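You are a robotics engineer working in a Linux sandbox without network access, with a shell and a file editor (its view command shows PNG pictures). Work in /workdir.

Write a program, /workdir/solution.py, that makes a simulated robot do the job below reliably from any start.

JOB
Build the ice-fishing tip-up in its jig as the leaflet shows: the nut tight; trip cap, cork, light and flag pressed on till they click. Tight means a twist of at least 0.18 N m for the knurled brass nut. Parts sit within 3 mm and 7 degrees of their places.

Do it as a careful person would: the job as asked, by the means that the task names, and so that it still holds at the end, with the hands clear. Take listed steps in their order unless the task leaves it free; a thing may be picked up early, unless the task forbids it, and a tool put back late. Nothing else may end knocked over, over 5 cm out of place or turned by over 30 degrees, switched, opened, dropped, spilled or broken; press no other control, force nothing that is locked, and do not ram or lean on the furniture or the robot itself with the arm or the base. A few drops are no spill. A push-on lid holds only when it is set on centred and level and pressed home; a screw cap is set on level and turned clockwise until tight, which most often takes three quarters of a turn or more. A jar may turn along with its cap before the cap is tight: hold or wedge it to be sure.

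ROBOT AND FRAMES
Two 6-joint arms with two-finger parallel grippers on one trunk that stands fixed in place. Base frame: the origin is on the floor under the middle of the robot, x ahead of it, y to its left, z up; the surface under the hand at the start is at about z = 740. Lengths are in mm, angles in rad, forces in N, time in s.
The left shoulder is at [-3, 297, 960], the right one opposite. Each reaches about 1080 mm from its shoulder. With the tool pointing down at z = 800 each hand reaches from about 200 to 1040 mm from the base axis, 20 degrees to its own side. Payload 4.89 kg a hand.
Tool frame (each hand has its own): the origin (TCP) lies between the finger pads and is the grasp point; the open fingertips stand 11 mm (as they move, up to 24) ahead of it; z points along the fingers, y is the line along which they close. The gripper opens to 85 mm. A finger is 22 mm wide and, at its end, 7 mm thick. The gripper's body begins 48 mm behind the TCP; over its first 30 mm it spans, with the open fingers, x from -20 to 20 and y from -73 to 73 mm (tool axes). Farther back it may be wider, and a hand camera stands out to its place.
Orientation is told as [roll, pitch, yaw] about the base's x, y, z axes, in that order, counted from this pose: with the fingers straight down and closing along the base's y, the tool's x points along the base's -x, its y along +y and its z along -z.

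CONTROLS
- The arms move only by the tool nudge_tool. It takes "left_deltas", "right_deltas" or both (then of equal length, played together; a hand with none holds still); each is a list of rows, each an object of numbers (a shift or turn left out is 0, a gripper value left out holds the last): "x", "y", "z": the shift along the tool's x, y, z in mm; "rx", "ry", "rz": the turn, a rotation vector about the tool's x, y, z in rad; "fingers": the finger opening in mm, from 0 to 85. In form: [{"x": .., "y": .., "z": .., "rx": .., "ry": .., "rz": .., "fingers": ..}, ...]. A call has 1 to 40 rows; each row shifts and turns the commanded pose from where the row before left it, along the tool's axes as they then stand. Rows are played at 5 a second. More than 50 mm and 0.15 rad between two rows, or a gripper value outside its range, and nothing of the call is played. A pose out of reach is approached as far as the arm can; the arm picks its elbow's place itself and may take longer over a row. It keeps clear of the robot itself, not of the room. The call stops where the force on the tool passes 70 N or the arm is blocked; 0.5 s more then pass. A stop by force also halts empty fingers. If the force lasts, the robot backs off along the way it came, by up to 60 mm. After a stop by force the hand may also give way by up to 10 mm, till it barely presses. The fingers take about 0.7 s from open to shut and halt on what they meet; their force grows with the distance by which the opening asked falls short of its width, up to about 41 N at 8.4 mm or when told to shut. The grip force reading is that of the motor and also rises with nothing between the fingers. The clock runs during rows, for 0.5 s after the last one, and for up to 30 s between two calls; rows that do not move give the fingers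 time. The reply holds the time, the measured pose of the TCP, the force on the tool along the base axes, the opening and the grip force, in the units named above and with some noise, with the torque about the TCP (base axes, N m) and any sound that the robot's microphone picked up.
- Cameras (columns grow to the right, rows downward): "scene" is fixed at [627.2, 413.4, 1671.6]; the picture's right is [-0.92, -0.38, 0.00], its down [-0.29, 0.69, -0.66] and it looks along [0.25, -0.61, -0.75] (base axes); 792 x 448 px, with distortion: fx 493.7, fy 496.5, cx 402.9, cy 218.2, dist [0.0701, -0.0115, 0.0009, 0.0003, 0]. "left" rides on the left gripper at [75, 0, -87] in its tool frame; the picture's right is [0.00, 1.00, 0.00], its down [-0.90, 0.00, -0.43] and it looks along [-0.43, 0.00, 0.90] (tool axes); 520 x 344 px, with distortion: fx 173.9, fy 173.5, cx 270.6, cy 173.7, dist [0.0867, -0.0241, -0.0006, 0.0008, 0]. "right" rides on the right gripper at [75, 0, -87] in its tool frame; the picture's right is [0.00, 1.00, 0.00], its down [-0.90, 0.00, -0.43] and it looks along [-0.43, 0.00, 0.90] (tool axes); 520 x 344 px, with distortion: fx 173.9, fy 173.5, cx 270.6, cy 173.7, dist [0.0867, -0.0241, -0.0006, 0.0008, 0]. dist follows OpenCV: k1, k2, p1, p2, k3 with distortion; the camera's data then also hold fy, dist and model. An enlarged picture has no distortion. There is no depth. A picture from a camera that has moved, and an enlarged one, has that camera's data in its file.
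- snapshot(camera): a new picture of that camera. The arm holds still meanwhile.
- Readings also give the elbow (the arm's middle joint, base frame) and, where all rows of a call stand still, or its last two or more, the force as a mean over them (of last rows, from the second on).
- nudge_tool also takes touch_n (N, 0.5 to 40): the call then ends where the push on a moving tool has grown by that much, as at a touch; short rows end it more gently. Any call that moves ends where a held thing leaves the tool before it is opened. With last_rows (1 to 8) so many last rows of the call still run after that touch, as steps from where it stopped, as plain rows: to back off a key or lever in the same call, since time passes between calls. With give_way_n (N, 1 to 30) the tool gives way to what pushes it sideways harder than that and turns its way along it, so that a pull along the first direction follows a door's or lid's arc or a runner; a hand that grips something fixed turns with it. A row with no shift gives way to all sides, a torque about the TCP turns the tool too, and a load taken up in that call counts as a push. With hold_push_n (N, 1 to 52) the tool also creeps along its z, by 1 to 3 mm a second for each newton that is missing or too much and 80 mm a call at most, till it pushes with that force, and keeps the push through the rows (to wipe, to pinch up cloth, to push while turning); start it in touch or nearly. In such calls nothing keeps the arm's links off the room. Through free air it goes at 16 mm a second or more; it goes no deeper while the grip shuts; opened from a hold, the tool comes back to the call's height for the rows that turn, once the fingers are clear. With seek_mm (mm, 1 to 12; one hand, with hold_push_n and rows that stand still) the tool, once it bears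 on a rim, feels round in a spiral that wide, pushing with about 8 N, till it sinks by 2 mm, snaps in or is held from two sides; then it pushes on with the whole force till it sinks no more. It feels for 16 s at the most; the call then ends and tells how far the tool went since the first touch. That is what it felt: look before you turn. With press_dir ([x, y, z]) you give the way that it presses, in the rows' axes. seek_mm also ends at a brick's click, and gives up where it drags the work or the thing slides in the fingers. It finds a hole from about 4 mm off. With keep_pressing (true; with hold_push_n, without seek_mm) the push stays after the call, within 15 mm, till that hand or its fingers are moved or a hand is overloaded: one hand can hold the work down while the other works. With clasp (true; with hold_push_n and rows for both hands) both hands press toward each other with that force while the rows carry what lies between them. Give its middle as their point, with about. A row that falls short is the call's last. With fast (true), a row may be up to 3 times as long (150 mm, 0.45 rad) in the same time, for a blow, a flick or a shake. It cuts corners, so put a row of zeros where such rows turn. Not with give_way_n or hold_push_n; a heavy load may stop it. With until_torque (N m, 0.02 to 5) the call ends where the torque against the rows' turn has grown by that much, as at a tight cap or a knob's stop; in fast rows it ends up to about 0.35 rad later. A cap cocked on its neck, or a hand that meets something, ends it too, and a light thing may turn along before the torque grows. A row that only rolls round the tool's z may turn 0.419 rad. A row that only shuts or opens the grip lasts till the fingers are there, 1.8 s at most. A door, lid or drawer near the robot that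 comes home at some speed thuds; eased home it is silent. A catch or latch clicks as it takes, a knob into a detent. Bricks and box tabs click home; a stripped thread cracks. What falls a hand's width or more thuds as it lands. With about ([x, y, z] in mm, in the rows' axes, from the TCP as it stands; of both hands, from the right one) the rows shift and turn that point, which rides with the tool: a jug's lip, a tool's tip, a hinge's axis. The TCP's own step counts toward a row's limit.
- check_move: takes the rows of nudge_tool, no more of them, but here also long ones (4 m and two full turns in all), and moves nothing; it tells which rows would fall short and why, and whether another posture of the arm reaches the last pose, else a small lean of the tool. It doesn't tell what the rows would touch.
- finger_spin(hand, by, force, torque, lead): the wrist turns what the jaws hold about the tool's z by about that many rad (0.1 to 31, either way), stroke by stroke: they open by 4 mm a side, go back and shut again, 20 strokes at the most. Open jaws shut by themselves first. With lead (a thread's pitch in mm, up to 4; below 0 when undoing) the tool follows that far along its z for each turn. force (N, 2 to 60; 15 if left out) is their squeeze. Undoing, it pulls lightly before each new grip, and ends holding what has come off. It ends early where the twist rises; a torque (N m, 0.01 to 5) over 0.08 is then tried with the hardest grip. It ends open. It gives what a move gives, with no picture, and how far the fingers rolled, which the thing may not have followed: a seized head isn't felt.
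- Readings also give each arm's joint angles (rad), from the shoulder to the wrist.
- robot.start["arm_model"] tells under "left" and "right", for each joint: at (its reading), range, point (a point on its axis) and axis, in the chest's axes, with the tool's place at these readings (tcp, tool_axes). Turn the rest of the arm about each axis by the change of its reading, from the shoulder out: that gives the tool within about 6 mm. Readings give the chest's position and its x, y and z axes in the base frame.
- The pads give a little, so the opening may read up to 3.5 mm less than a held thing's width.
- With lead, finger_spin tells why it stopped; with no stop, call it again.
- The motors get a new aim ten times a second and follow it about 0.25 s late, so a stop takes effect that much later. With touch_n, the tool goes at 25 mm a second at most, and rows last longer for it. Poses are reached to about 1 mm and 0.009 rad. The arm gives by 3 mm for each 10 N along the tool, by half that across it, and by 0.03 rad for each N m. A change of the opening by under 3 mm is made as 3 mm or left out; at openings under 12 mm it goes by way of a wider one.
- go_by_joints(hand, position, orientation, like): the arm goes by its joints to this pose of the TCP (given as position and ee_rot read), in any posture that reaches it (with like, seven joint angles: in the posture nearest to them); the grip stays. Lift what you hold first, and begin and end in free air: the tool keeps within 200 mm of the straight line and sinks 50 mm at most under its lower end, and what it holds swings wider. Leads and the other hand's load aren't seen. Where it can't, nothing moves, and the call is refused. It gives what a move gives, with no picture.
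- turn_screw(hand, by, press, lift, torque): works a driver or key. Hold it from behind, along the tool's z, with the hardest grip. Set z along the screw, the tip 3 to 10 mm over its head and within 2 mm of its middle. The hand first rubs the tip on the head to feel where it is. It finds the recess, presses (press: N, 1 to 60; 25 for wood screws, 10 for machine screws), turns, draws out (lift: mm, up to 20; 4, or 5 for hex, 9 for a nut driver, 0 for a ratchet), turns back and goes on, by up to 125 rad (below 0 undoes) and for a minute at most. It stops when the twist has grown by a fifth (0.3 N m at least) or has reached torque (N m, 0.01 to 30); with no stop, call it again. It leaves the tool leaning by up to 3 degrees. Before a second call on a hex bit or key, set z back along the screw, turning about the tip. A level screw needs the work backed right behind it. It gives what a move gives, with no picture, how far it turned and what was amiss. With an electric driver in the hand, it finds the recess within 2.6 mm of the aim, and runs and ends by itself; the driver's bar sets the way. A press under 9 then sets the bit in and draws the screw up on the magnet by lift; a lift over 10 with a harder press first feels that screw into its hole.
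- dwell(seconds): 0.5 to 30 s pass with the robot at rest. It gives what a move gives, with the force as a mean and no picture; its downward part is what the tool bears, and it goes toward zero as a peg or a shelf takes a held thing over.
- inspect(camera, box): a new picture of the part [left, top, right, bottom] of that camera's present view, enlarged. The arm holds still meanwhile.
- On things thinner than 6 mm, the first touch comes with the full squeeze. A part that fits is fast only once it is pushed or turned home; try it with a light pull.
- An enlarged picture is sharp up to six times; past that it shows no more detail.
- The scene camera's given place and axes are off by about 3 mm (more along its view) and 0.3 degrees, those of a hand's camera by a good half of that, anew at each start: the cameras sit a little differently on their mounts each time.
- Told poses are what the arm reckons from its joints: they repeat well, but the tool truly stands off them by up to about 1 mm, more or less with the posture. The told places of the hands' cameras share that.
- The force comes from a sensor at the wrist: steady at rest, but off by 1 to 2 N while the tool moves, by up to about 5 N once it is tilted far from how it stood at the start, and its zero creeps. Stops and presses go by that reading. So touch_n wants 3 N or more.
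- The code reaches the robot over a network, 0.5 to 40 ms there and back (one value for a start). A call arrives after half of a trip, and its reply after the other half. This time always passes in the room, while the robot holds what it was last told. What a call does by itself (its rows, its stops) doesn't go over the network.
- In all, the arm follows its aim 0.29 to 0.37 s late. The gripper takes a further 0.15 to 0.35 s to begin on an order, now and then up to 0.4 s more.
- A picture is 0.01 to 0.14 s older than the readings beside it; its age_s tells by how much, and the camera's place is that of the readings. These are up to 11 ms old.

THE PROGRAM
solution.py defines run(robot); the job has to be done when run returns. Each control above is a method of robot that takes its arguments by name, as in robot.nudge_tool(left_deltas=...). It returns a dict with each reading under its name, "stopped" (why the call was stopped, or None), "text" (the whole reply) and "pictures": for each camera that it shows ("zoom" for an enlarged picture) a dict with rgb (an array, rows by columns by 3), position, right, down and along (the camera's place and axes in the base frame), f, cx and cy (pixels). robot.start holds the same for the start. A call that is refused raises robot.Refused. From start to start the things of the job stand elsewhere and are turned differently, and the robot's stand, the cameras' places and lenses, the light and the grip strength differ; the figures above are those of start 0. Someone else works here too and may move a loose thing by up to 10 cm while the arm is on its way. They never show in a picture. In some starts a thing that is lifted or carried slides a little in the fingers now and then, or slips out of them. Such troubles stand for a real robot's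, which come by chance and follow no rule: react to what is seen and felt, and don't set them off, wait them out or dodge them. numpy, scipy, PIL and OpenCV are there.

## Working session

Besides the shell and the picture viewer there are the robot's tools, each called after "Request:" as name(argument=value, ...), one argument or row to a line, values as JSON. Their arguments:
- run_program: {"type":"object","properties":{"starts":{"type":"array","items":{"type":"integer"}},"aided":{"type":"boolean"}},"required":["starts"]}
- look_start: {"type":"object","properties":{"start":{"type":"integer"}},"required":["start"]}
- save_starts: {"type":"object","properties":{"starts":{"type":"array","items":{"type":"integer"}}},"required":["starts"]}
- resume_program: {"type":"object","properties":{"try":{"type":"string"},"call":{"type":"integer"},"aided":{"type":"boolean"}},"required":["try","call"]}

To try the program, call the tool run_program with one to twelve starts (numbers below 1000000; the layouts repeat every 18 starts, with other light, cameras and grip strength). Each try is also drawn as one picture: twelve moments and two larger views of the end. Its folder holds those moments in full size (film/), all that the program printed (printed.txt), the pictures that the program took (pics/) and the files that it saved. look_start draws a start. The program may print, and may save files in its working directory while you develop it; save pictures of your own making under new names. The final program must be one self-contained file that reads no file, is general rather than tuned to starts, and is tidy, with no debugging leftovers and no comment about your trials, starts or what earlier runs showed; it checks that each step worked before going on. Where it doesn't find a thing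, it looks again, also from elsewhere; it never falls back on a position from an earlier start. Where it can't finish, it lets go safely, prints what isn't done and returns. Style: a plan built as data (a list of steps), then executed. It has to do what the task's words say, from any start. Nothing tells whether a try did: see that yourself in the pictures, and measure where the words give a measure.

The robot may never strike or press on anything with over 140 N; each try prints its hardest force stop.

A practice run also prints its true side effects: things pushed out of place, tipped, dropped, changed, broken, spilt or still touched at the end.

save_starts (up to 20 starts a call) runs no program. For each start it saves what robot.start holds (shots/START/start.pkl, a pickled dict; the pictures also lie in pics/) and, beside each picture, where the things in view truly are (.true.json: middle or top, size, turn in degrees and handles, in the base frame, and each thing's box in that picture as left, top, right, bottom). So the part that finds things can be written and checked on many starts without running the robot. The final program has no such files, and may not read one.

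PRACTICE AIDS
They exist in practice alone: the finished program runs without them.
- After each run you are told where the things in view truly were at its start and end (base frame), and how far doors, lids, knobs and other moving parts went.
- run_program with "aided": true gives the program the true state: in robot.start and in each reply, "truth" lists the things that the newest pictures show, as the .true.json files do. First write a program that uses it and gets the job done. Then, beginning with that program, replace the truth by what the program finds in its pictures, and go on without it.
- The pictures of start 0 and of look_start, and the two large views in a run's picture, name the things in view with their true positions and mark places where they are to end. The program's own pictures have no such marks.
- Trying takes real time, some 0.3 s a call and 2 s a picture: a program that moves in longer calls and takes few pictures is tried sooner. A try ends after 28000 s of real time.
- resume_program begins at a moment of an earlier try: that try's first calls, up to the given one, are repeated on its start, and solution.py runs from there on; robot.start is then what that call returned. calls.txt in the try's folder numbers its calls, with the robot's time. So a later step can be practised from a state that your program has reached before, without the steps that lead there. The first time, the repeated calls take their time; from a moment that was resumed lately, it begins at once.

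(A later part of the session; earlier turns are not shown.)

```bash
cd /workdir; cat src/50_bench.py src/60_grasp.py
```

```text
# ---------------------------------------------------------------------------
# The bench: what stands where, how much room the arm has, and ways through the air.
# ---------------------------------------------------------------------------

class Bump(Trouble):
    """The arm has met something where free air was expected."""


@dataclass(frozen=True)
class Bench:
    """What is known to stand about, and tool poses that have led to trouble.

    Until all is found, floor keeps the arm high. Ghosts keep it out of places where a lost part may still be.
    """
    kinematics: Kinematics
    poses: dict = field(default_factory=dict)
    stands: tuple = ()
    mat: np.ndarray = None
    floor: float = TABLE
    failures: tuple = ()
    ghosts: tuple = ()

    def failed_at(self, tool):
        return sum(np.allclose(tool[:3, :3], failed[:3, :3], atol=0.3) and np.allclose(tool, failed, atol=12)
                   for failed in self.failures)

    def but(self, changes):
        """The bench as it would be with things moved, or taken away (None)."""
        poses = {thing: pose for thing, pose in {**self.poses, **changes}.items() if pose is not None}
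        return replace(self, poses=poses)

    @cached_property
    def covers(self):
        return [(thing.shape, pose) for thing, pose in self.poses.items()] + [(STAND.shape, p) for p in self.stands]

    @cached_property
    def obstacles(self):
        return self.covers + [(STAND_RIBS, pose) for pose in self.stands] + list(self.ghosts)

    @cached_property
    def boxes(self):
        """For all obstacles: the maps from the base frame to their bounding boxes, and the boxes' half sizes."""
        maps = np.array([inverse(pose @ shift(*shape.middle)) for shape, pose in self.obstacles]).reshape(-1, 4, 4)
        return maps, np.array([shape.half for shape, _ in self.obstacles]).reshape(-1, 3)

    def headroom(self, shape, pose):
        """Height of a shape over the table; beside the mat other things may lie."""
        corners = carry(pose, shape.hull)
        low = corners[:, 2].min() - self.floor
        if self.mat is not None and low < 60:
            low = (corners[:, 2] - 30 * (depth_in(self.mat, corners) < -30)).min() - self.floor
        return low

    def room_for(self, shape, pose, far):
        maps, halves = self.boxes
        relative = maps @ pose @ shift(*shape.middle)
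        apart = (np.abs(relative[:, :3, 3]) - np.abs(relative[:, :3, :3]) @ shape.half - halves).max(axis=1)
        for i in np.argsort(apart):
            if far < max(apart[i], 0):
                break
            far = gap((shape, pose), self.obstacles[i], far)
        return far

    def sunk_share(self, shape, pose):
        """The share of a shape that would lie inside other things."""
        points = carry(pose, shape.cloud)
        return np.any([other.distance(carry(inverse(place), points)) < -1 for other, place in self.covers], axis=0).mean()

    def room_round(self, points, radius, far):
        """The room round balls of some radius."""
        maps, halves = self.boxes
        far = min(far + radius, points[:, 2].min() - self.floor - 10)
        local = maps[:, :3, :3] @ points.T + maps[:, :3, 3:]
        for i in np.flatnonzero((np.abs(local) < halves[:, :, None] + far).all(axis=1).any(axis=1)):
            shape = self.obstacles[i][0]
            far = shape.nearest(local[i].T + shape.middle, far)
        return far - radius

    def room(self, tool, opening, far=12.0, load=None):
        """The least gap round the arm at a pose, and between the hand and the arm; bulky parts count as nearer.

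        A load is a (shape, pose in the hand) pair.
        """
        fingers = fingers_shape(round(opening))
        if self.headroom(fingers, tool) < 0.8 or (far := self.room_for(fingers, tool, far)) <= 0:
            return -1.0
        far = min(self.headroom(GRIPPER_BODY, tool), self.room_for(GRIPPER_BODY, tool, far + 5)) - 5
        if far <= 0 or (joints := self.kinematics.joints(tool)) is None:
            return -1.0
        arm, wrist = self.kinematics.links(joints)
        far = min(self.room_round(arm, ARM_RADIUS + 3, far), self.room_round(wrist, WRIST_RADIUS + 5, far))
        carried = [(GRIPPER_BODY, tool), (fingers, tool)]
        if load and far > 0:
            carried.append((load[0], tool @ load[1]))
            far = self.room_for(*carried[-1], min(far, self.headroom(*carried[-1])))
        return min(shape.nearest(carry(inverse(pose), arm), far + ARM_RADIUS) for shape, pose in carried) - ARM_RADIUS

    def arc(self, start, end, step):
        """Poses between two sets of joint angles, each a row apart."""
        count = 1
        while True:
            poses = [self.kinematics.pose(q) for q in np.linspace(start, end, count + 1)]
            if all(len(straight(a, b, step, step / 215)) == 1 for a, b in zip(poses, poses[1:])):
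                return poses[1:]
            count += 1 + count // 4

    def detours(self, start, goal):
        """Chains of joint angles to go by: direct, ever higher and nearer to the base, then by way of a station."""
        kinematics, random = self.kinematics, np.random.default_rng(0)

        def raised(pose, up, inward, back=0.0):
            way = up * Z + inward * unit((kinematics.base - pose[:3, 3]) * (1, 1, 0))
            return kinematics.joints(shift(*way) @ pose @ shift(z=-back), spare=5)

        yield []
        for up, inward in ((40, 0), (80, 20), (130, 50), (180, 90), (240, 140), (60, 80), (120, 160)):
            height = min(start[2, 3], goal[2, 3]) + up
            yield [raised(pose, max(0, height - pose[2, 3]), inward * (pose[2, 3] < height)) for pose in (start, goal)]
            yield [raised(start, up, inward), raised(goal, up, inward)]
        azimuth = heading(start[:3, 3] + goal[:3, 3] - 2 * kinematics.base)
        for _ in range(80):
            first, last = (raised(pose, *random.uniform(0, (200, 150, 80))) for pose in (start, goal))
            middle = kinematics.joints(self.station(azimuth, *random.uniform((550, 950), (750, 1150))))
            if first is not None and last is not None:
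                yield [first, np.r_[middle[:5], first[5]], np.r_[middle[:5], last[5]], last]

    def route(self, start, joints, goal, opening, load=None):
        """Poses that lead from a pose with some joint readings to the goal, or None.

        Tight ways are a last resort and are gone slowly.
        """
        rooms = [self.room(pose, opening, 25, load) for pose in (start, goal)]
        first, last = self.kinematics.joints(start, spare=-3), self.kinematics.joints(goal)
        if self.room(goal, opening) <= 0:
            return None
        first = joints if first is None else first
        first[5] += 2 * math.pi * round((joints[5] - first[5]) / (2 * math.pi))

        def is_free(pose, share):
            needed = min(22, *(room - 1 + 0.1 * np.linalg.norm((pose - end)[:3, 3]) for room, end in zip(rooms, (start, goal))))
            return self.room(pose, opening, 25, load) >= min(needed, share * needed)

        for share, step, count in ((1, 30, 40), (0.6, 20, 50), (0.3, 12, None)):
            for vias in itertools.islice(self.detours(start, goal), count):
                if all(via is not None for via in vias):
                    chain = [first, *vias, last]
                    poses = [pose for a, b in zip(chain, chain[1:]) for pose in self.arc(a, b, step)][:-1]
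                    if all(is_free(pose, share) for pose in poses):
                        return poses + [goal]
        return None

    def station(self, azimuth, radius, height, tilt=0.0):
        """A tool pose in polar terms about the arm's base, tilted outward."""
        return (shift(*self.kinematics.base[:2], height) @ turn(Z, azimuth) @ shift(radius)
                @ turn(Y, -tilt) @ FINGERS_DOWN)

    def area(self, beyond, radius):
        """Outline of the mat and a little beyond, within a radius of the arm's base."""
        points = grid_in(self.mat + beyond * unit(self.mat - self.mat.mean(axis=0)), 10, TABLE)
        return outline_of(points[np.linalg.norm((points - self.kinematics.base)[:, :2], axis=1) < radius])


def facing(point, azimuth, tilt, roll, distance, aside=10.0):
    """A tool pose that points at a spot from a distance, tilted toward an azimuth."""
    return shift(*point) @ turn(Z, azimuth) @ turn(Y, -tilt) @ turn(Z, roll) @ FINGERS_DOWN @ shift(-aside, 0, -distance)
# ---------------------------------------------------------------------------
# Grasps: one hold has to suit both the place where a part lies and the place where it goes.
# ---------------------------------------------------------------------------

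HOVER = 60.0
ENTRY_GAP = 12.0
BITES = (16.0, 11.0, 7.5, 5.5, 4.0)
SLIDES = {slide: 0.09 * slide for slide in (0.0, 4.0, 7.0, 12.0, 20.0, 30.0, 42.0)}
DROPS = {0.0: 0.0, 2.0: 2.5, 4.0: 4.0}
LETTING_GO = 10.0
STEEPEST = 72.0
SLACK, EASY, HARD = 0.4, 7.0, 16.0


@dataclass(frozen=True)
class Transfer:
    """A way to move a part. It is let go slide mm above its goal; come and leave point away from the two ends."""
    cost: float
    grip: Grip
    held: np.ndarray
    opening: float = None
    come: np.ndarray = None
    goal: np.ndarray = None
    slide: float = None
    leave: np.ndarray = None

    def tool_at(self, pose, back=0.0):
        """The tool's pose for taking the part from a pose, or that far before it."""
        tool = self.grip.squared(pose) @ inverse(self.held)
        return shift(*self.come * back) @ tool if back else tool


def strain(kinematics, tool):
    """Cost of a tool pose for its slant and for the arm's stretch; infinite out of reach."""
    joints = kinematics.joints(tool, spare=6)
    slant = angle_between(tool[:3, 2], -Z)
    if joints is None or slant > STEEPEST:
        return math.inf
    return (slant / 50) ** 3 + 2 * max(0, 0.7 - joints[2]) + 0.1 * abs(joints[5]) + 4 * max(0, abs(joints[5]) - 2.8)


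def cramp(room):
    """Cost of having little room."""
    return math.inf if room < 0.8 else 0.08 * max(0, 7 - room) ** 2


def underside(thing, pose):
    return carry(pose, thing.shape.hull)[:, 2].min()


def fallen(part, pose):
    """The pose brought straight down to the table."""
    return shift(z=TABLE - underside(part, pose)) @ pose


def pad_spots(tilt, bite, thin):
    """Where on a tilted pad a part may be met: how far from its middle line and from its end.

    The pad's lowest corner reaches bite mm below that spot. A thin part that lies flat has to be taken by that corner.
    """
    sine, cosine = math.sin(math.radians(tilt)), math.cos(math.radians(tilt))
    by_corner = thin and bite < min(BITES)
    for aside in [8 * np.sign(sine)] if by_corner else [7 * sine, 0] if abs(tilt) > 35 else [7 * sine]:
        inset = (bite - (PAD_WIDTH / 2 - abs(aside)) * abs(sine)) / cosine
        if inset > (0.9 if by_corner else 2.2):
            yield aside, inset


def holds(part, pose, grips, upright_tool):
    """The grips, tool poses and own costs with which a part can be taken."""
    floors = {TABLE, underside(part, pose)} if underside(part, pose) > TABLE + 2.5 else {TABLE}
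    for grip in grips:
        frame = grip.squared(pose) @ grip.frame
        askew = abs(90 - angle_between(frame[:3, 1], Z))
        if askew > 32:
            continue
        lever = max(0, np.linalg.norm((frame[:3, 3] - carry(pose, part.shape.middle))[:2]) - 30)
        awkward = askew / 12 + lever / 60 + 0.6 * (grip.width < 7 or grip.width > 30) + 1.5 * (grip.width > 60)
        awkward += 0 if grip.skew is None else 0.6 + 2 * np.linalg.norm(turn_of(grip.skew))
        plumb = math.degrees(math.atan2(-frame[2, 0], -frame[2, 2]))
        lowest = frame[2, 3] - 1.0 - (grip.width / 2 + 16) * math.sin(math.radians(askew))
        bites = {min(bite, (lowest - floor) / math.cos(math.radians(askew))) for bite in BITES for floor in floors}
        for tilt, bite in itertools.product([0] if upright_tool else np.arange(-60, 61, 7.5), bites):
            for aside, inset in pad_spots(tilt, bite, part.is_thin):
                tool = frame @ turn(Y, plumb + tilt) @ shift(aside, 0, inset - fingertip(grip.width))
                for roll in (0, 180):
                    yield grip, tool @ turn(Z, roll), awkward + 8 / min(bite, 12) + 3 / min(inset, 6) - 1.15


class Planner:
    """Best-first search for a transfer; the costly checks of room are made last."""

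    def __init__(self, bench, part, goal, step=None):
        self.bench, self.part = bench.but({part: None}), part
        self.goals, self.step, self.known = part.likes(goal, 30 if step else 15), step, {}
        self.entry, self.socketed = step.entry if step else 20.0, False

    def way_out(self, tool, opening, pose, loaded):
        """Cost and direction of the best straight way between a tool pose at the part and free air."""
        fingers = fingers_shape(round(opening))
        ways = [(math.inf, None)]
        for extra, direction in [(0, Z)] + [(0.3, -tool[:3, 2])] * (not (loaded and self.socketed)):
            room = 8.0
            for distance in (HOVER, 10, 22, 38):
                there = shift(*direction * distance)
                room = min(room, self.bench.room(there @ tool, opening, room))
                if room > 0:
                    room = min(room, 2 * gap((fingers, there @ tool), (self.part.shape, pose), room))
                if room > 0 and loaded and distance > 30:
                    room = self.bench.room_for(self.part.shape, there @ pose, room)
                if room <= 0:
                    break
            ways.append((extra + cramp(room), direction))
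            if ways[-1][0] < 0.3:
                break
        return min(ways, key=lambda way: way[0])

    def taking(self, transfer, pose):
        """The transfer with its way in, and the cost of that added."""
        tool, width = transfer.tool_at(pose), transfer.grip.width
        best = replace(transfer, cost=math.inf)
        if transfer.grip.skew is not None and self.bench.room_for(self.part.shape, transfer.grip.squared(pose), 1) < -1:
            return best
        for extra, spare in zip((0, 0.8), (16, 9) if transfer.grip.skew is None else (30, 18)):
            room = 2 * gap((fingers_shape(round(width + spare)), tool), (self.part.shape, pose), 3.5)
            for opening in (width + spare, width):
                room = self.bench.room(tool, opening, room) if room > 0 else room
            cost = cramp(room)
            if transfer.cost + extra + cost < best.cost:
                way, come = self.way_out(tool, width + spare, pose, loaded=True)
                if (cost := transfer.cost + extra + max(cost, way)) < best.cost:
                    best = replace(transfer, cost=cost, opening=width + spare, come=come)
        return best

    def putting(self, transfer):
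        """The transfer with its best goal, and the cost of that added. Holds that differ by a symmetry share it."""
        held = transfer.held
        key = transfer.grip.width, (np.round(held[:3, 0 if self.part.period else 2:] * 20) + 0.0).tobytes()
            self.known[key] = self.best_release(transfer)
        cost, tool, slide, leave = self.known[key]
        return replace(transfer, cost=transfer.cost + cost, goal=tool @ held, slide=slide, leave=leave)

    def best_release(self, transfer):
        best = math.inf, UPRIGHT, None, None
        held, width = (self.part.shape, transfer.held), transfer.grip.width
        if gap((fingers_shape(round(width + 5)), UPRIGHT), held, 1) < 1 or gap((GRIPPER_BODY, UPRIGHT), held, 6) < 6:
            return best
        kinematics, tools = self.bench.kinematics, [goal @ inverse(transfer.held) for goal in self.goals]
        strains = [strain(kinematics, shift(z=self.entry + ENTRY_GAP) @ tool) for tool in tools]
        for i in np.argsort(strains):
            if strains[i] >= best[0] - SLACK:
                break
            for cost, slide, leave in self.releases(tools[i], transfer, best[0] - strains[i]):
                if strains[i] + cost < best[0]:
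                    best = strains[i] + cost, tools[i], slide, leave
        return best

    def releases(self, tool, transfer, limit):
        """Cost, slide and way out for letting go at or above a tool pose."""
        width = transfer.grip.width
        slides = DROPS if self.step is None else SLIDES if self.step.finish == "lay" else {0.0: 0.0}
        for slide, extra in slides.items():
            if extra >= limit or slide > max(0, self.entry - 15):
                return
            room = self.bench.room(shift(z=slide) @ tool, width + LETTING_GO, 7)
            for height in np.linspace(slide, self.entry + ENTRY_GAP, 4):
                if extra + cramp(room) < limit:
                    room = self.bench.room(shift(z=height) @ tool, width, room)
            if extra + cramp(room) < limit:
                way, leave = self.way_out(shift(z=slide) @ tool, width + LETTING_GO, tool @ transfer.held, loaded=False)
                cost = extra + max(way, cramp(room))
                limit = min(limit, cost)
                yield cost, slide, leave

    def search(self, pose, limit=HARD):
        """About the cheapest transfer from a pose, or None."""
        upright_tool = bool(self.step) and self.step.finish == "screw"
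        self.socketed = pose[2, 2] > 0.9 and self.bench.room_for(self.part.shape, pose, 1) < -2.5
        ups = np.array([goal[2, :3] for goal in self.goals])
        grips, heap = [grip for grip in self.part.grips if grip.builds or not self.step], []
        for grip, tool, cost in holds(self.part, pose, grips, upright_tool):
            held = inverse(tool) @ grip.squared(pose)
            slant = math.degrees(math.acos(min(1, (-ups @ held[2, :3]).max())))
            if slant < (5 if upright_tool else STEEPEST):
                cost += strain(self.bench.kinematics, tool) + 1.5 * self.bench.failed_at(tool)
                heap.append((cost + (slant / 50) ** 3, len(heap), Transfer(cost, grip, held)))
        heapq.heapify(heap)
        while heap and heap[0][0] < limit:
            _, number, transfer = heapq.heappop(heap)
            if transfer.come is not None:
                return transfer
            if transfer.goal is None:
                transfer = self.putting(transfer)
                heapq.heappush(heap, (transfer.cost - SLACK / 2, number, transfer))
            else:
                transfer = self.taking(transfer, pose)
                heapq.heappush(heap, (transfer.cost - SLACK, number, transfer))
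        return None


def free_spots(benches, part, rest):
    """Poses for putting a part down within easy reach, with much room on all of the benches; best first."""
    bench, cell = benches[0], 4.0
    corner = bench.mat.min(axis=0) - 100

    def cells(points):
        return np.moveaxis(np.clip((points[..., :2] - corner) / cell, 0, 499).astype(int), -1, 0)

    free = np.zeros((500, 500), np.uint8)
    cv2.fillConvexPoly(free, cells(bench.mat)[::-1].T.astype(np.int32), 1)
    for shape, pose in (cover for b in benches for cover in b.but({part: None}).covers):
        for solid in shape.solids:
            cv2.fillConvexPoly(free, cells(outline_of(carry(pose @ solid.pose, solid.hull())))[::-1].T.astype(np.int32), 0)
    room = cv2.distanceTransform(free, cv2.DIST_L2, 5) * cell
    spots = grid_in(bench.mat, 15, TABLE)
    far = np.linalg.norm((spots - bench.kinematics.base)[:, :2], axis=1)
    remote = 0.2 * np.maximum(0, np.abs(far - 680) - 70) + 0.02 * np.linalg.norm(spots - bench.poses[part][:3, 3], axis=1)
    ranked = []
    for yaw in spaced(0, rest.period, 30):
        pose = turn(Z, yaw) @ part.laid(rest)
        least = room[tuple(cells(spots[:, None] + carry(pose, part.shape.cloud[::9])))].min(axis=1)
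        merit = np.where(least > 14, np.minimum(least, 55) - remote, -np.inf)
        for _ in range(2 if rest.period else 6):
            if merit[best := merit.argmax()] > -np.inf:
                ranked.append((merit[best], shift(*spots[best]) @ pose))
                merit[np.linalg.norm(spots - spots[best], axis=1) < 90] = -np.inf
    return [pose for _, pose in sorted(ranked, key=lambda entry: -entry[0])]


def foreseen(bench, step):
    """The bench with the steps before this one done."""
    for earlier in PLAN[:PLAN.index(step)]:
        bench = bench.but({earlier.part: earlier.goal(bench)})
    return bench


def building(bench, step):
    return Planner(bench, step.part, step.goal(bench), step)


def staging(bench, step, later):
    """A transfer that puts a part down where it is easy to build in on the later bench, or at least rights it a bit."""
    part, pose = step.part, bench.poses[step.part]
    onward, righting = building(later, step), []

    def wrongness(pose):
        """Degrees from upright, and a share of those by which its top points away from the arm."""
        lean = angle_between(pose[:3, 2], Z)
        away = angle_between(pose[:3, 2] * (1, 1, 0), (bench.kinematics.base - pose[:3, 3]) * (1, 1, 0))
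        return lean + 0.2 * away * (15 < lean < 165)

    def first_transfer(options):
        transfers = (Planner(bench, part, spot).search(pose) for _, spot in sorted(options, key=lambda option: option[0]))
        return next(filter(None, transfers), None)

    for rest in part.rests + part.leanings:
        if rest.lift or angle_between(rest.tipped[2, :3], pose[2, :3]) > 135 and not part.reversible:
            continue
        options = []
        for spot in free_spots([bench, later], part, rest):
            if rest in part.rests and (follow := onward.search(spot, EASY)):
                options.append((round(follow.cost), spot))
            elif wrongness(spot) < wrongness(pose) - 10:
                righting.append((round(wrongness(spot) / 10), spot))
        if transfer := first_transfer(options):
            return transfer
    return first_transfer(righting)


def strokes(bench, part, pose):
    """Shifts that bring a part to where it has more room or is nearer, over free ground; best first."""
    middle, ranked = carry(pose, part.shape.middle), []
    for azimuth, length in itertools.product(range(0, 360, 30), (45, 80, 120)):
        way = carry(turn(Z, azimuth), X * length)
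        rooms = [bench.room_for(part.shape, shift(*way * share + 2 * Z) @ pose, 40) for share in np.linspace(12 / length, 1, 9)]
        remote = max(0, np.linalg.norm((middle + way - bench.kinematics.base)[:2]) - 800)
        if min(rooms) > 0 and depth_in(bench.mat, middle + way) > 50:
            ranked.append((0.3 * remote + 0.05 * length - bench.room_for(part.shape, fallen(part, shift(*way) @ pose), 40), way))
    return [way for _, way in sorted(ranked, key=lambda entry: entry[0])]


def raking(bench, part):
    """Tool poses for pushing a part along with the shut fingertips: above, behind it, at the end and away; or None."""
    pose, fingers = bench.poses[part], fingers_shape(0)
    planner, middle = Planner(bench, part, pose), carry(pose, part.shape.middle)
    floor = np.array([*middle[:2], max(TABLE, underside(part, pose)) + 1])
    azimuth = heading(middle - bench.kinematics.base)
    slants = [(0, 0)] + list(itertools.product((15, 30, 45, 60), (0, -40, 40, -80, 80)))
    for way in strokes(planner.bench, part, pose):
        for (tilt, side), roll in itertools.product(slants, (0, 90, -90, 180)):
            tool = facing(floor, azimuth + side if tilt else heading(way), tilt, roll, 0, 0)
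            corners = carry(tool, fingers.hull)
            tips = corners[corners[:, 2] < corners[:, 2].min() + 1].mean(axis=0)
            behind = (shift(*floor - tips - unit(way) * back) @ tool for back in range(8, 200, 3))
            first = next(tool for tool in behind if gap((fingers, tool), (part.shape, pose), 4) > 3)
            path = [shift(*way * share) @ first for share in np.linspace(0, 1, 7)]
            if not bench.failed_at(first) and all(planner.bench.room(shift(z=0.5) @ tool, 0) > 0.8 for tool in path):
                come, leave = planner.way_out(first, 0, pose, False), planner.way_out(path[-1], 0, shift(*way) @ pose, False)
                if come[0] + leave[0] < math.inf:
                    return shift(*come[1] * HOVER) @ first, first, path[-1], shift(*leave[1] * HOVER) @ path[-1]
    return None
```

```bash
cd /workdir; cat src/70_scout.py
```

```text
# ---------------------------------------------------------------------------
# Scouting: move the camera about and keep the bench up to date.
# ---------------------------------------------------------------------------

OPEN = 85.0
CLEAR_BOX, WIDE_BOX = (130, 0, 410, 185), (90, 0, 450, 215)
SURVEY = [(a, 650, 1080, 0) for a in (-20, 3, 26, 49)] + [(a, 830, 1080, 8) for a in (48, 34, 20, 6, -8, -22)]
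SURVEY_AFAR = [(a, 780, 1200, 38) for a in (-8, 18, 44)]
SURVEY_AGAIN = [(a, 790, 1050, 25) for a in (-26, -13, 0, 13, 27, 41, 55)] + [(a, 700, 1060, -8) for a in (56, 38, 15, -8, -30)]
SEARCH_ORDER = (HOLDER, ORANGE_STICK, PALE_STICK, SPOOL, FLAG, SHAFT, LIGHT, RED_WASHER, STEEL_WASHER, RACK, CAP, TUBE, NUT, CORK)
FARTHEST = 1090.0
CERTAIN, SURE, LIKELY = 1.02, 0.8, 0.62
BORNE_OUT, SEEN = 0.5, 0.35
PARTS = [step.part for step in PLAN]


def quality(views, shape, pose):
    return 0.6 * colour_support(views, shape, pose) + edge_support(views, shape, pose)


def grounded(views, thing, pose, floor=TABLE - 0.5):
    """The pose lifted out of the table, unless the pictures show a long part to hang over its edge."""
    sunk = max(0, floor - underside(thing, pose))
    lifted = shift(z=sunk) @ pose
    may_hang = sunk > 2 and thing.grips and thing.shape.radius > 50
    return pose if may_hang and edge_support(views, thing.shape, pose) > edge_support(views, thing.shape, lifted) + 0.2 else lifted


def settled(views, thing, pose, within):
    """The pose of a thing that lies about, fitted to the pictures."""
    loose = (2.5, 0.5, 0.5) if thing.grips else (0.3, 0.1, 0.1)
    fitted = fit_edges(views, thing.shape, pose, np.array([within, within, *loose, 5]), within)
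    return grounded(views, thing, fitted, min(TABLE - 0.5, underside(thing, pose)))


def borne_out(views, thing, pose):
    """Edge support overall, and the least across any of the thing's level axes; less for a thing that is mostly hidden."""
    shape, level = thing.shape, [axis for axis in pose[:3, :3].T if abs(axis[2]) < 0.8]
    in_sight = max([view.sees(carry(pose, shape.edges(carry(inverse(pose), view.eye))[0])).mean() for view in views], default=0)
    return min(1, in_sight / 0.4) * np.array([edge_support(views, shape, pose), edge_support(views, shape, pose, level)])


def roamed(views, thing, pose):
    """The best of many free fits round a pose, for a thing that may lean on something."""
    shape, random = thing.shape, np.random.default_rng(0)
    best, degrees = (0, pose), min(30, math.degrees(16 / shape.radius))
    for spread in (1, 0.7, 0.5):
        for start in [best[1]] * 12:
            pivot = carry(start, 0.7 * random.choice(shape.hull) + 0.3 * shape.middle)
            tipped = about(pivot, turn(random.normal(0, degrees * spread, 3) * (1, 1, 0.5)))
            pose = fit_edges(views, shape, shift(*random.normal(0, 3 * spread, 3)) @ tipped @ start, np.full(6, 12.0), 9)
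            pose = grounded(views, thing, pose)
            best = max(best, (borne_out(views, thing, pose).sum(), pose), key=lambda fit: fit[0])
    return best[1]


def best_match(views, thing, rests, area, count=4):
    """Quality and pose of the best match in an area."""
    matches = [(0.0, None)]
    for rest in rests:
        for pose in colour_matches(views, thing, rest, area, count):
            for guess in [pose] + [pose @ turn(Z, 180)] * (thing is STAND):
                fitted = settled(views, thing, guess, 1.2 * thing.shape.step)
                matches.append((quality(views, thing.shape, fitted), fitted))
    return max(matches, key=lambda match: match[0])


class Scout:
    load = None

    def __init__(self, robot):
        self.arm = Arm(robot, HAND)
        kinematics = Kinematics(robot.start["arm_model"][HAND], np.array(robot.start["chest position"]))
        self.bench = Bench(kinematics, floor=TABLE + 280)

    def note(self, thing, pose):
        self.bench = self.bench.but({thing: pose})

    def go(self, goal):
        """Travel to a pose, if there is a way; if stopped, go back the same way."""
        arm, start = self.arm, self.arm.aim
        poses = self.bench.route(start, arm.read("joint angles")[JOINTS], goal, arm.opening, self.load)
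        if poses and (stopped := arm.play(poses)):
            if "left the tool" in stopped:
                raise Trouble("the part has slipped out on the way")
            passed = [start] + poses[:np.argmin([np.linalg.norm((pose - arm.pose)[:3] * (99, 99, 99, 1)) for pose in poses])]
            arm.play(straight(arm.aim, passed[-1], 20) + passed[-2::-1])
            self.bench = replace(self.bench, failures=self.bench.failures + (goal,))
            raise Bump("the arm was stopped on its way")
        return bool(poses)

    def travel(self, goal):
        if not self.go(goal):
            raise Trouble("there is no free way for the arm")

    def retreats(self):
        return [self.bench.station(azimuth, 550, 1120) for azimuth in (0, 25, -25)]

    def set_fingers(self, opening):
        """Change the opening, after backing away to where there is room for that."""
        arm = self.arm
        if abs(arm.opening - opening) < 3:
            return
        inward = unit((self.bench.kinematics.base - arm.aim[:3, 3]) * (1, 1, 0))
        ways = itertools.product((30, 60, 100, 150), (Z, -arm.aim[:3, 2], unit(Z + inward)))
        for pose in [arm.aim] + [shift(*way * distance) @ arm.aim for distance, way in ways] + self.retreats():
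            if all(self.bench.room(pose, width, 6) >= 6 for width in np.linspace(arm.opening, opening, 4)):
                if pose is arm.aim or self.go(pose):
                    return arm.fingers(opening)
        raise Trouble("there is no room to move the fingers")

    def without(self, views, thing):
        """The views, with all other things marked as covers."""
        for view in views:
            view.covers = self.bench.but({thing: None}).covers
        return views

    def sweep(self, stations, box=CLEAR_BOX):
        return [self.arm.zoom(box) for station in stations if self.go(self.bench.station(*station))]

    def survey(self):
        """Find the furniture, tune the camera's mount on the jig, and find the parts."""
        views, afar = self.sweep(SURVEY), self.sweep(SURVEY_AFAR, WIDE_BOX)
        mat = mat_outline(views + afar, self.bench.kinematics.base, 1300)
        if mat is None:
            raise Trouble("the work mat isn't found")
        self.bench = replace(self.bench, mat=mat)
        for enough in (LIKELY, LIKELY, CERTAIN):
            score, pose = best_match(self.without(views + afar, None), STAND, STAND.rests, self.bench.area(250, 1400), 8)
            if score < enough:
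                break
            self.bench = replace(self.bench, stands=self.bench.stands + (pose,))
        if not self.spot(JIG, views) and not self.spot(JIG, views + self.sweep(SURVEY_AGAIN), LIKELY):
            raise Trouble("the jig isn't found")
        self.bench = replace(self.bench, floor=TABLE + 170)
        views += self.calibrate()
        for view in views + afar:
            view.camera = view.tool @ self.arm.mount
        self.bench = replace(self.bench, stands=tuple(settled(self.without(views + afar, None), STAND, pose, 6)
                                                      for pose in self.bench.stands))
        missing = [thing for thing in SEARCH_ORDER if not self.spot(thing, views)]
        if missing:
            views += self.sweep(SURVEY_AGAIN)
            for thing in missing:
                self.spot(thing, views, LIKELY)
        self.bench = replace(self.bench, floor=TABLE)

    def spot(self, thing, views, enough=SURE):
        """Search the pictures for a thing; the likelier rests are tried first."""
        area = self.bench.area(5, FARTHEST)
        best = 0.0, None
        for rests in (thing.rests[:2 if thing is FLAG else 1], thing.rests[1:]):
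            if best[0] < SURE + 0.1:
                best = max(best, best_match(self.without(views, thing), thing, rests, area), key=lambda match: match[0])
        if best[0] >= enough:
            self.note(thing, best[1])
        return best[0] >= enough

    def calibrate(self):
        """Look at the jig with the wrist turned several ways, and fit both the jig and the mount."""
        jig, views = self.bench.poses[JIG], []
        outward = jig[:3, 3] - self.bench.kinematics.base
        if jig[:3, 0] @ outward < 0:
            jig = jig @ turn(Z, 180)
        for roll, tilt, distance in ((0, 25, 230), (100, 8, 200), (0, 0, 135), (-100, 8, 200), (-150, 8, 240)):
            if self.go(facing(carry(jig, Z * 60), heading(outward), tilt, roll, distance)):
                views += [self.arm.look(carry(jig, JIG.shape.hull), 10), self.arm.look(carry(jig, [Z * 20]), 40)]
        if len(views) < 6:
            raise Trouble("the jig is out of reach")
        jig, self.arm.mount = fit_mount(self.without(views, JIG), JIG.shape, jig, self.arm.mount)
        self.note(JIG, jig)
        return views[::2]

    def viewpoints(self, thing, points):
        """Tool poses from which some points are well seen, each from another side than those before."""
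        bench, middle = self.bench, (points.min(axis=0) + points.max(axis=0)) / 2
        covers = [(shape, inverse(pose)) for shape, pose in bench.but({thing: None}).covers]
        azimuth, near = heading(middle - bench.kinematics.base), 80 + 0.5 * np.linalg.norm(points - middle, axis=1).max()
        points, options = points[::1 + len(points) // 40], []
        for (side, tilt), roll, more in itertools.product(
                [(0, 0), (0, 20), (0, 42), (-65, 30), (65, 30), (-35, 45), (35, 45), (180, 20)], (0, -80, 80, 155), (0, 70, 150)):
            tool = facing(middle, azimuth + side, tilt, roll - side, near + more, 25)
            if (cost := strain(bench.kinematics, tool)) < math.inf:
                eye = carry(tool, self.arm.mount[:3, 3])
                hidden = np.logical_or.reduce([shape.hides(carry(back, points), carry(back, eye)) for shape, back in covers])
                options.append([0.6 * cost + more / 70 + 6 * hidden.mean(), unit(eye - middle), tool])
        while options:
            here = self.arm.aim
            options.sort(key=lambda option: -option[0] - 0.15 * np.linalg.norm(turn_of(inverse(here) @ option[2])))
            _, direction, tool = options.pop()
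            if not bench.failed_at(tool) and all(bench.room(tool, opening, 15) >= 15 for opening in (OPEN, 30)):
                yield tool
                for option in options:
                    option[0] += 0.12 * max(0, 35 - angle_between(direction, option[1]))

    def looks(self, thing, points, border=14.0):
        """Close pictures of some points of a thing, from ever other sides."""
        self.set_fingers(OPEN)
        for tool in itertools.islice(self.viewpoints(thing, points), 10):
            if self.go(tool):
                yield from self.without([self.arm.look(points, border)], thing)

    def close_looks(self, thing, points, count=2, border=14.0):
        return list(itertools.islice(self.looks(thing, points, border), count))

    def refined(self, views, thing, pose, within):
        """A loose thing's fitted pose, not sunk into what it lies on.

        In a socket the shaft's foot is hidden, but stands square with it and on its bottom.
        """
        others = self.bench.but({thing: None})
        if thing is SHAFT and pose[2, 2] > 0.98 and others.room_for(thing.shape, pose, 1) < -2.5:
            holder = self.bench.poses.get(HOLDER, self.bench.poses[JIG])
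            pose = shift(z=TABLE + thing.rests[0].lift - pose[2, 3]) @ pose
            pose = pose @ turn(Z, (heading(holder[:3, 0]) - heading(pose[:3, 0]) + 45) % 90 - 45)
            return fit_edges(views, thing.shape, pose, np.array([within, within, 0.05, 0.5, 0.5, 0.1]), within)
        pose = settled(views, thing, pose, within)
        lifted = (shift(z=lift) @ pose for lift in np.arange(0, 2.5, 0.3))
        return next((higher for higher in lifted if others.room_for(thing.shape, higher, 1) >= 0), pose)

    def examine(self, thing, guesses):
        """Look closely at some poses at one place; gives how well the best is borne out, its fit and the pictures.

        A thing that fits them only in part is fitted freely, and then looked at from more sides.
        """
        self.note(thing, guesses[0])
        looks, views = self.looks(thing, carry(guesses[0], thing.shape.cloud)), []
        others, single = self.bench.but({thing: None}), len(guesses) == 1

        def rated(pose, trust=1.0, least_colour=-0.7):
            possible = colour_support(views, thing.shape, pose) > least_colour and others.sunk_share(thing.shape, pose) < 0.35
            return possible * trust * borne_out(views, thing, pose), pose

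        def best(fits):
            return max(fits, key=lambda fit: fit[0].sum())

        for _ in range(2):
            views += itertools.islice(looks, 2)
            support, pose = best(rated(self.refined(views, thing, guess, 5)) for guess in guesses)
            if 0.4 * single <= support.sum() < 1.3 and len(views) > 1:
                free = roamed(views, thing, pose)
                level = self.refined(views, thing, shift(*carry(free - pose, thing.shape.middle)[:2]) @ pose, 3)
                support, pose = best([(support, pose), rated(level), rated(free, 0.86, -0.5)])
            if not 0.6 < support.sum() < 1.1:
                break
        return min(support[0], support[1] + (0.05 if single else 0.2)), pose, views

    def levels(self, thing):
        """Where a thing may lie: outlines and heights of the table and of the flat tops on it."""
        levels = [(self.bench.area(5, FARTHEST), 0.0)]
        for shelf in (JIG, HOLDER, PALE_STICK, ORANGE_STICK):
            if (pose := self.bench.poses.get(shelf)) is not None and thing.shape.radius < 45:
                deck = shelf.shape.solids[0]
                top = carry(pose @ deck.pose, deck.hull())[:, 2].max()
                levels.append((outline_of(carry(pose, shelf.shape.hull)), top - TABLE))
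        return levels

    def search(self, thing, views, levels):
        """Search the pictures for a thing in any rest; gives the likely poses, place by place."""
        matches = [best_match(self.without(views, thing), thing, [replace(rest, lift=rest.lift + height)], area)
                   for area, height in levels for rest in thing.rests if not (height and rest.lift)]
        poses = [pose for score, pose in sorted(matches, key=lambda match: -match[0]) if score > 0.4]
        while poses:
            middle = carry(poses[0], thing.shape.middle)
            near = [np.linalg.norm(carry(pose, thing.shape.middle) - middle) < 30 for pose in poses]
            guesses = list(itertools.compress(poses, near))
            yield guesses + [about(middle, turn(Z, 180)) @ pose for pose in guesses]
            poses = [pose for pose, is_near in zip(poses, near) if not is_near]

    def candidates(self, thing):
        """Guesses at a loose thing's pose: where it was, then round there, then anywhere."""
        views, levels = [], self.levels(thing)
        if (last := self.bench.poses.get(thing)) is not None:
            yield [last]
            around = carry(last, thing.shape.middle) * (1, 1, 0) + Round.circle(130 + thing.shape.radius / 2, TABLE, 40)[0]
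            views = self.close_looks(thing, around, 3, 0)
            yield from self.search(thing, views, levels[:1])
            yield from self.search(thing, views, levels[1:])
        for stations in (SURVEY, SURVEY_AGAIN):
            views += self.sweep(stations)
            yield from self.search(thing, views, levels)

    def locate(self, thing):
        """Note where a loose thing is, and give close pictures of it. A weak match counts only if there is no better."""
        best = SEEN + 0.03, None, None
        for guesses in self.candidates(thing):
            best = max(best, self.examine(thing, guesses), key=lambda sighting: sighting[0])
            self.note(thing, best[1])
            if best[0] >= BORNE_OUT:
                break
        if best[1] is None:
            raise Trouble(f"the {thing.name} isn't found")
        return best[2]

    def look_again(self, things):
        """Search the bench for those of the things that no longer lie where they did."""
        views = self.sweep(SURVEY)
        for thing in things:
            pose = self.bench.poses.get(thing)
            if pose is None or quality(self.without(views, thing), thing.shape, pose) < LIKELY:
                self.spot(thing, views)
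```

```bash
cd /workdir; cat src/80_hand.py
```

```text
# ---------------------------------------------------------------------------
# Handling: take a part, keep track of it in the fingers, and put it down.
# ---------------------------------------------------------------------------

TOUCH = 5.0
GRIPPED = np.array([0.4, 0.5, 0.4, 0.4, 0.7, 0.5])
SLIDING = np.array([3, 0.3, 3, 0.3, 3, 0.3])


@dataclass
class Hold:
    """A part in the fingers: where it came from, its pose in the hand, and how pictures misread that pose."""
    part: Thing
    transfer: Transfer
    origin: np.ndarray
    held: np.ndarray
    misread: np.ndarray = field(default_factory=lambda: np.eye(4))


def centred(held, grip):
    """The pose in the hand after the fingers have pushed the part to their middle and squared it."""
    frame = held @ grip.frame
    squared = about(frame[:3, 3], swing(frame[:3, 1], Y * np.sign(frame[1, 1])))
    return shift(y=-frame[1, 3]) @ squared @ held


def slid(view, shape, before):
    """Edge support and pose of a held part that may have slid along the pull of its weight and swung about the pads."""
    axes, pads, still = view.tool[:3, :3], carry(view.tool, Z * 15), np.zeros((1, 3))
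    aside = unit(cross(axes[:, 1], Z))
    ways = np.array([cross(axes[:, 1], aside), aside])
    whole = edge_lengths(view, shape, before, still)[0, 0] + 1

    def merits(pose, shifts):
        change = pose @ inverse(before)
        doubt = np.abs((carry(change, pads) - pads + shifts) @ ways.T) @ (0.002, 0.02) + 0.086 * np.linalg.norm(turn_of(change))
        return (-0.2, 0.4) @ edge_lengths(view, shape, pose, shifts) / whole - 0.3 * doubt, 0.7 * doubt

    def fit(start, head_start=0.0):
        pose = fit_edges([view], shape, start, SLIDING, 4 if head_start else 3, axes)
        support = (edge_support([view], shape, pose) + edge_support([view], shape, pose, axes.T[::2])) / 2
        return head_start + support + np.subtract(*merits(pose, still))[0], support, pose

    shifts, guesses, starts = np.array(list(itertools.product(range(-6, 15, 2), (-2.5, 0, 2.5)))) @ ways, [], []
    for angle in spaced(-45, 45, min(6, math.degrees(4.5 / shape.radius))):
        swung = about(pads, turn(axes[:, 1], angle)) @ before
        guesses += zip(merits(swung, shifts)[0], (shift(*way) @ swung for way in shifts))
    for _, guess in heapq.nlargest(120, guesses, key=lambda guess: guess[0]):
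        if len(starts) < 10 and all(seen_shift(view, shape, guess, start) > 1.8 for start in starts):
            starts.append(guess)
    return max([fit(before, 0.14)] + [fit(start) for start in starts], key=lambda result: result[0])[1:]


def spin_of(views, shape, pose):
    """Degrees by which a round part with a bar or a cloth has turned about its own axis."""
    give, fits = np.array([0.5, 0.5, 0.5, 0.5, 0.5, 4]), []
    for yaw in range(-20, 21, 5):
        fitted = fit_edges(views, shape, pose @ turn(Z, yaw), give, 3, pose[:3, :3])
        fits.append((edge_support(views, shape, fitted) + 0.04 * (yaw == 0), heading((inverse(pose) @ fitted)[:3, 0])))
    return max(fits)[1]


class Handler(Scout):
    hold = None

    @property
    def load(self):
        return self.hold and (self.hold.part.shape, self.hold.held)

    def is_holding(self):
        return self.arm.opening > self.hold.transfer.grip.width - 5

    def take(self, part, transfer, views, fitted=True):
        """Grasp and lift a loose part that the views show; fitted asks for its exact pose in the hand."""
        arm, pose = self.arm, self.bench.poses[part]
        self.set_fingers(transfer.opening)
        self.bench = replace(self.bench, failures=self.bench.failures + (transfer.tool_at(pose),))
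        self.travel(transfer.tool_at(pose, HOVER))
        last = self.without([arm.look(carry(pose, part.shape.hull))], part)
        pose = self.refined(views + last, part, pose, 2.5)
        if edge_support(last, part.shape, settled(last, part, pose, 2.5)) < SEEN:
            raise Trouble(f"the {part.name} has moved")
        self.note(part, pose)
        self.grasp(part, transfer)
        if fitted:
            self.learn_hold()
        lifted = shift(z=3) @ arm.aim
        arm.play([lifted] + straight(lifted, transfer.tool_at(pose, HOVER), 10))
        self.check_grip()

    def grasp(self, part, transfer):
        """From the hovering pose, close the fingers on a part."""
        arm, pose = self.arm, self.bench.poses[part]
        tool, above = transfer.tool_at(pose), transfer.tool_at(pose, HOVER)
        if not arm.play(straight(arm.aim, above) + straight(above, tool, 6), touch_n=TOUCH + 2):
            arm.settle(tool)
        if np.linalg.norm((arm.pose - tool)[:3, 3]) < 3:
            if part.is_thin and carry(tool, fingers_shape(0).hull)[:, 2].min() > underside(part, pose) - 0.5:
                grounded = arm.line(shift(z=-5) @ tool, 0.5, touch_n=3.5)
                arm.line(shift(z=0.8) @ arm.aim if grounded else tool)
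            arm.fingers(0)
            self.hold = Hold(part, transfer, pose, centred(inverse(arm.pose) @ pose, transfer.grip))
            if self.is_holding() and arm.opening < transfer.grip.width + (2 if transfer.grip.skew is None else 10):
                return self.note(part, None)
            self.hold = None
            arm.fingers(transfer.opening)
        arm.line(above, 12)
        raise Trouble(f"the {part.name} wasn't grasped")

    def hand_view(self):
        near = carry(self.hold.held, self.hold.part.shape.cloud)
        near = near[np.linalg.norm(near, axis=1) < 130]
        return self.without([self.arm.look(carry(self.arm.pose, near))], self.hold.part)

    def learn_hold(self):
        """Refine the pose in the hand, and note how a free fit reads it, if the part is well seen there."""
        hold, views = self.hold, self.hand_view()
        shape, tool = hold.part.shape, views[0].tool
        pose = fit_edges(views, shape, tool @ hold.held, GRIPPED, 2.5, tool[:3, :3])
        read = fit_edges(views, shape, pose, SLIDING, 4, tool[:3, :3])
        if edge_support(views, shape, read) > BORNE_OUT and np.linalg.norm(carry(read - pose, shape.middle)) < 4.5:
            hold.held, hold.misread = inverse(tool) @ pose, inverse(pose) @ read

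    def follow_slide(self):
        """Look whether the part has slid, swung or spun in the fingers; take account of it, and tell about how much.

        A change that hardly shows in the picture is as likely a trick of the light, and is passed over.
        """
        hold, views = self.hold, self.hand_view()
        shape, tool = hold.part.shape, views[0].tool
        before = hold.held @ hold.misread
        support, pose = slid(views[0], shape, tool @ before)
        if support < SEEN + 0.05:
            raise Trouble(f"the {hold.part.name} has turned in the fingers")
        moved = seen_shift(views[0], shape, tool @ before, pose)
        if moved > 0.9:
            hold.held = inverse(tool) @ pose @ inverse(hold.misread)
        if hold.part in (CAP, FLAG):
            spin = spin_of(views, shape, pose)
            hold.held = hold.held @ turn(Z, spin)
            moved = max(moved, abs(spin))
        return moved

    def follow_touch(self, rise):
        """A touch shows the part to be that much higher than was thought; the error lies along the line of sight."""
        hold = self.hold
        sight = unit((hold.held[:3, 3] - self.arm.mount[:3, 3]) * (1, 0, 1))
        slope = sight @ self.arm.pose[2, :3]
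        hold.held = shift(*sight * np.clip(rise * slope / (slope ** 2 + 0.08), -5, 5)) @ hold.held

    def check_grip(self):
        if not self.is_holding():
            raise Trouble(f"the {self.hold.part.name} has slipped out")

    def bring(self, goal, height):
        """Carry the part to a height over a pose."""
        self.travel(shift(z=height) @ goal @ inverse(self.hold.held))
        self.check_grip()

    def height(self, goal):
        """How far the held part is above a pose."""
        return (self.arm.pose @ self.hold.held)[2, 3] - goal[2, 3]

    def lower(self, goal, to, force=TOUCH, step=1.0):
        """Go down till the part is at that height over a pose, or touches."""
        self.check_grip()
        self.arm.line(shift(z=to - self.height(goal)) @ self.arm.aim, step, touch_n=force)
        self.check_grip()

    def let_go(self, pose, leave):
        arm, hold = self.arm, self.hold
        arm.fingers(max(hold.transfer.grip.width, arm.opening) + LETTING_GO)
        self.hold = None
        self.note(hold.part, pose)
        arm.line(shift(*leave * HOVER) @ arm.aim, 12, touch_n=2 * TOUCH)

    def set_down(self, goal, leave, anyhow=False):
        """Put the part down by touch."""
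        self.bring(goal, 20 + ENTRY_GAP)
        self.lower(goal, 10, step=4)
        if self.height(goal) < 13:
            self.lower(goal, -6, 3.5)
        if self.height(goal) > 9 and not anyhow:
            self.arm.line(shift(z=20) @ self.arm.aim)
            raise Trouble(f"something lies where the {self.hold.part.name} was to be put")
        self.let_go(goal, leave)

    def rake(self, part):
        """Push a part to a better place with the shut fingertips, if there is a way."""
        if not (poses := raking(self.bench, part)):
            return False
        arm, (above, first, last, away) = self.arm, poses
        self.bench = replace(self.bench, failures=self.bench.failures + (first,))
        self.set_fingers(0)
        self.travel(above)
        if not arm.line(first, 6, touch_n=TOUCH) and arm.line(shift(z=-5) @ first, 0.5, touch_n=3.5):
            arm.line(shift(z=1) @ arm.aim)
        start = arm.aim
        if np.linalg.norm((start - first)[:3, 3]) < 6:
            arm.line(last @ inverse(first) @ start, 4, touch_n=2 * TOUCH)
            self.note(part, fallen(part, shift(*(arm.aim - start)[:3, 3]) @ self.bench.poses[part]))
        arm.line((above @ inverse(first) if arm.aim is start else away @ inverse(last)) @ arm.aim, 12, touch_n=2 * TOUCH)
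        return True

    def free_hand(self):
        """After trouble: put back what is still held, or note about where it fell."""
        arm, hold = self.arm, self.hold
        if hold is None:
            return
        arm.call("dwell", seconds=1.5)
        if arm.opening > 2:
            hold.transfer = replace(hold.transfer, grip=replace(hold.transfer.grip, width=arm.opening))
        goal = hold.transfer.grip.squared(hold.origin)
        if self.bench.room(shift(z=4) @ goal @ inverse(hold.held), arm.opening) <= 0:
            goal = hold.transfer.tool_at(hold.origin) @ hold.held
            goal = shift(z=max(0, TABLE - underside(hold.part, goal))) @ goal
        try:
            self.check_grip()
            self.set_down(goal, hold.transfer.come, anyhow=True)
        except Trouble:
            pose = fallen(hold.part, arm.pose @ hold.held)
            if self.is_holding():
                arm.line(pose @ inverse(hold.held), 4, touch_n=TOUCH)
            self.let_go(pose, Z)
```

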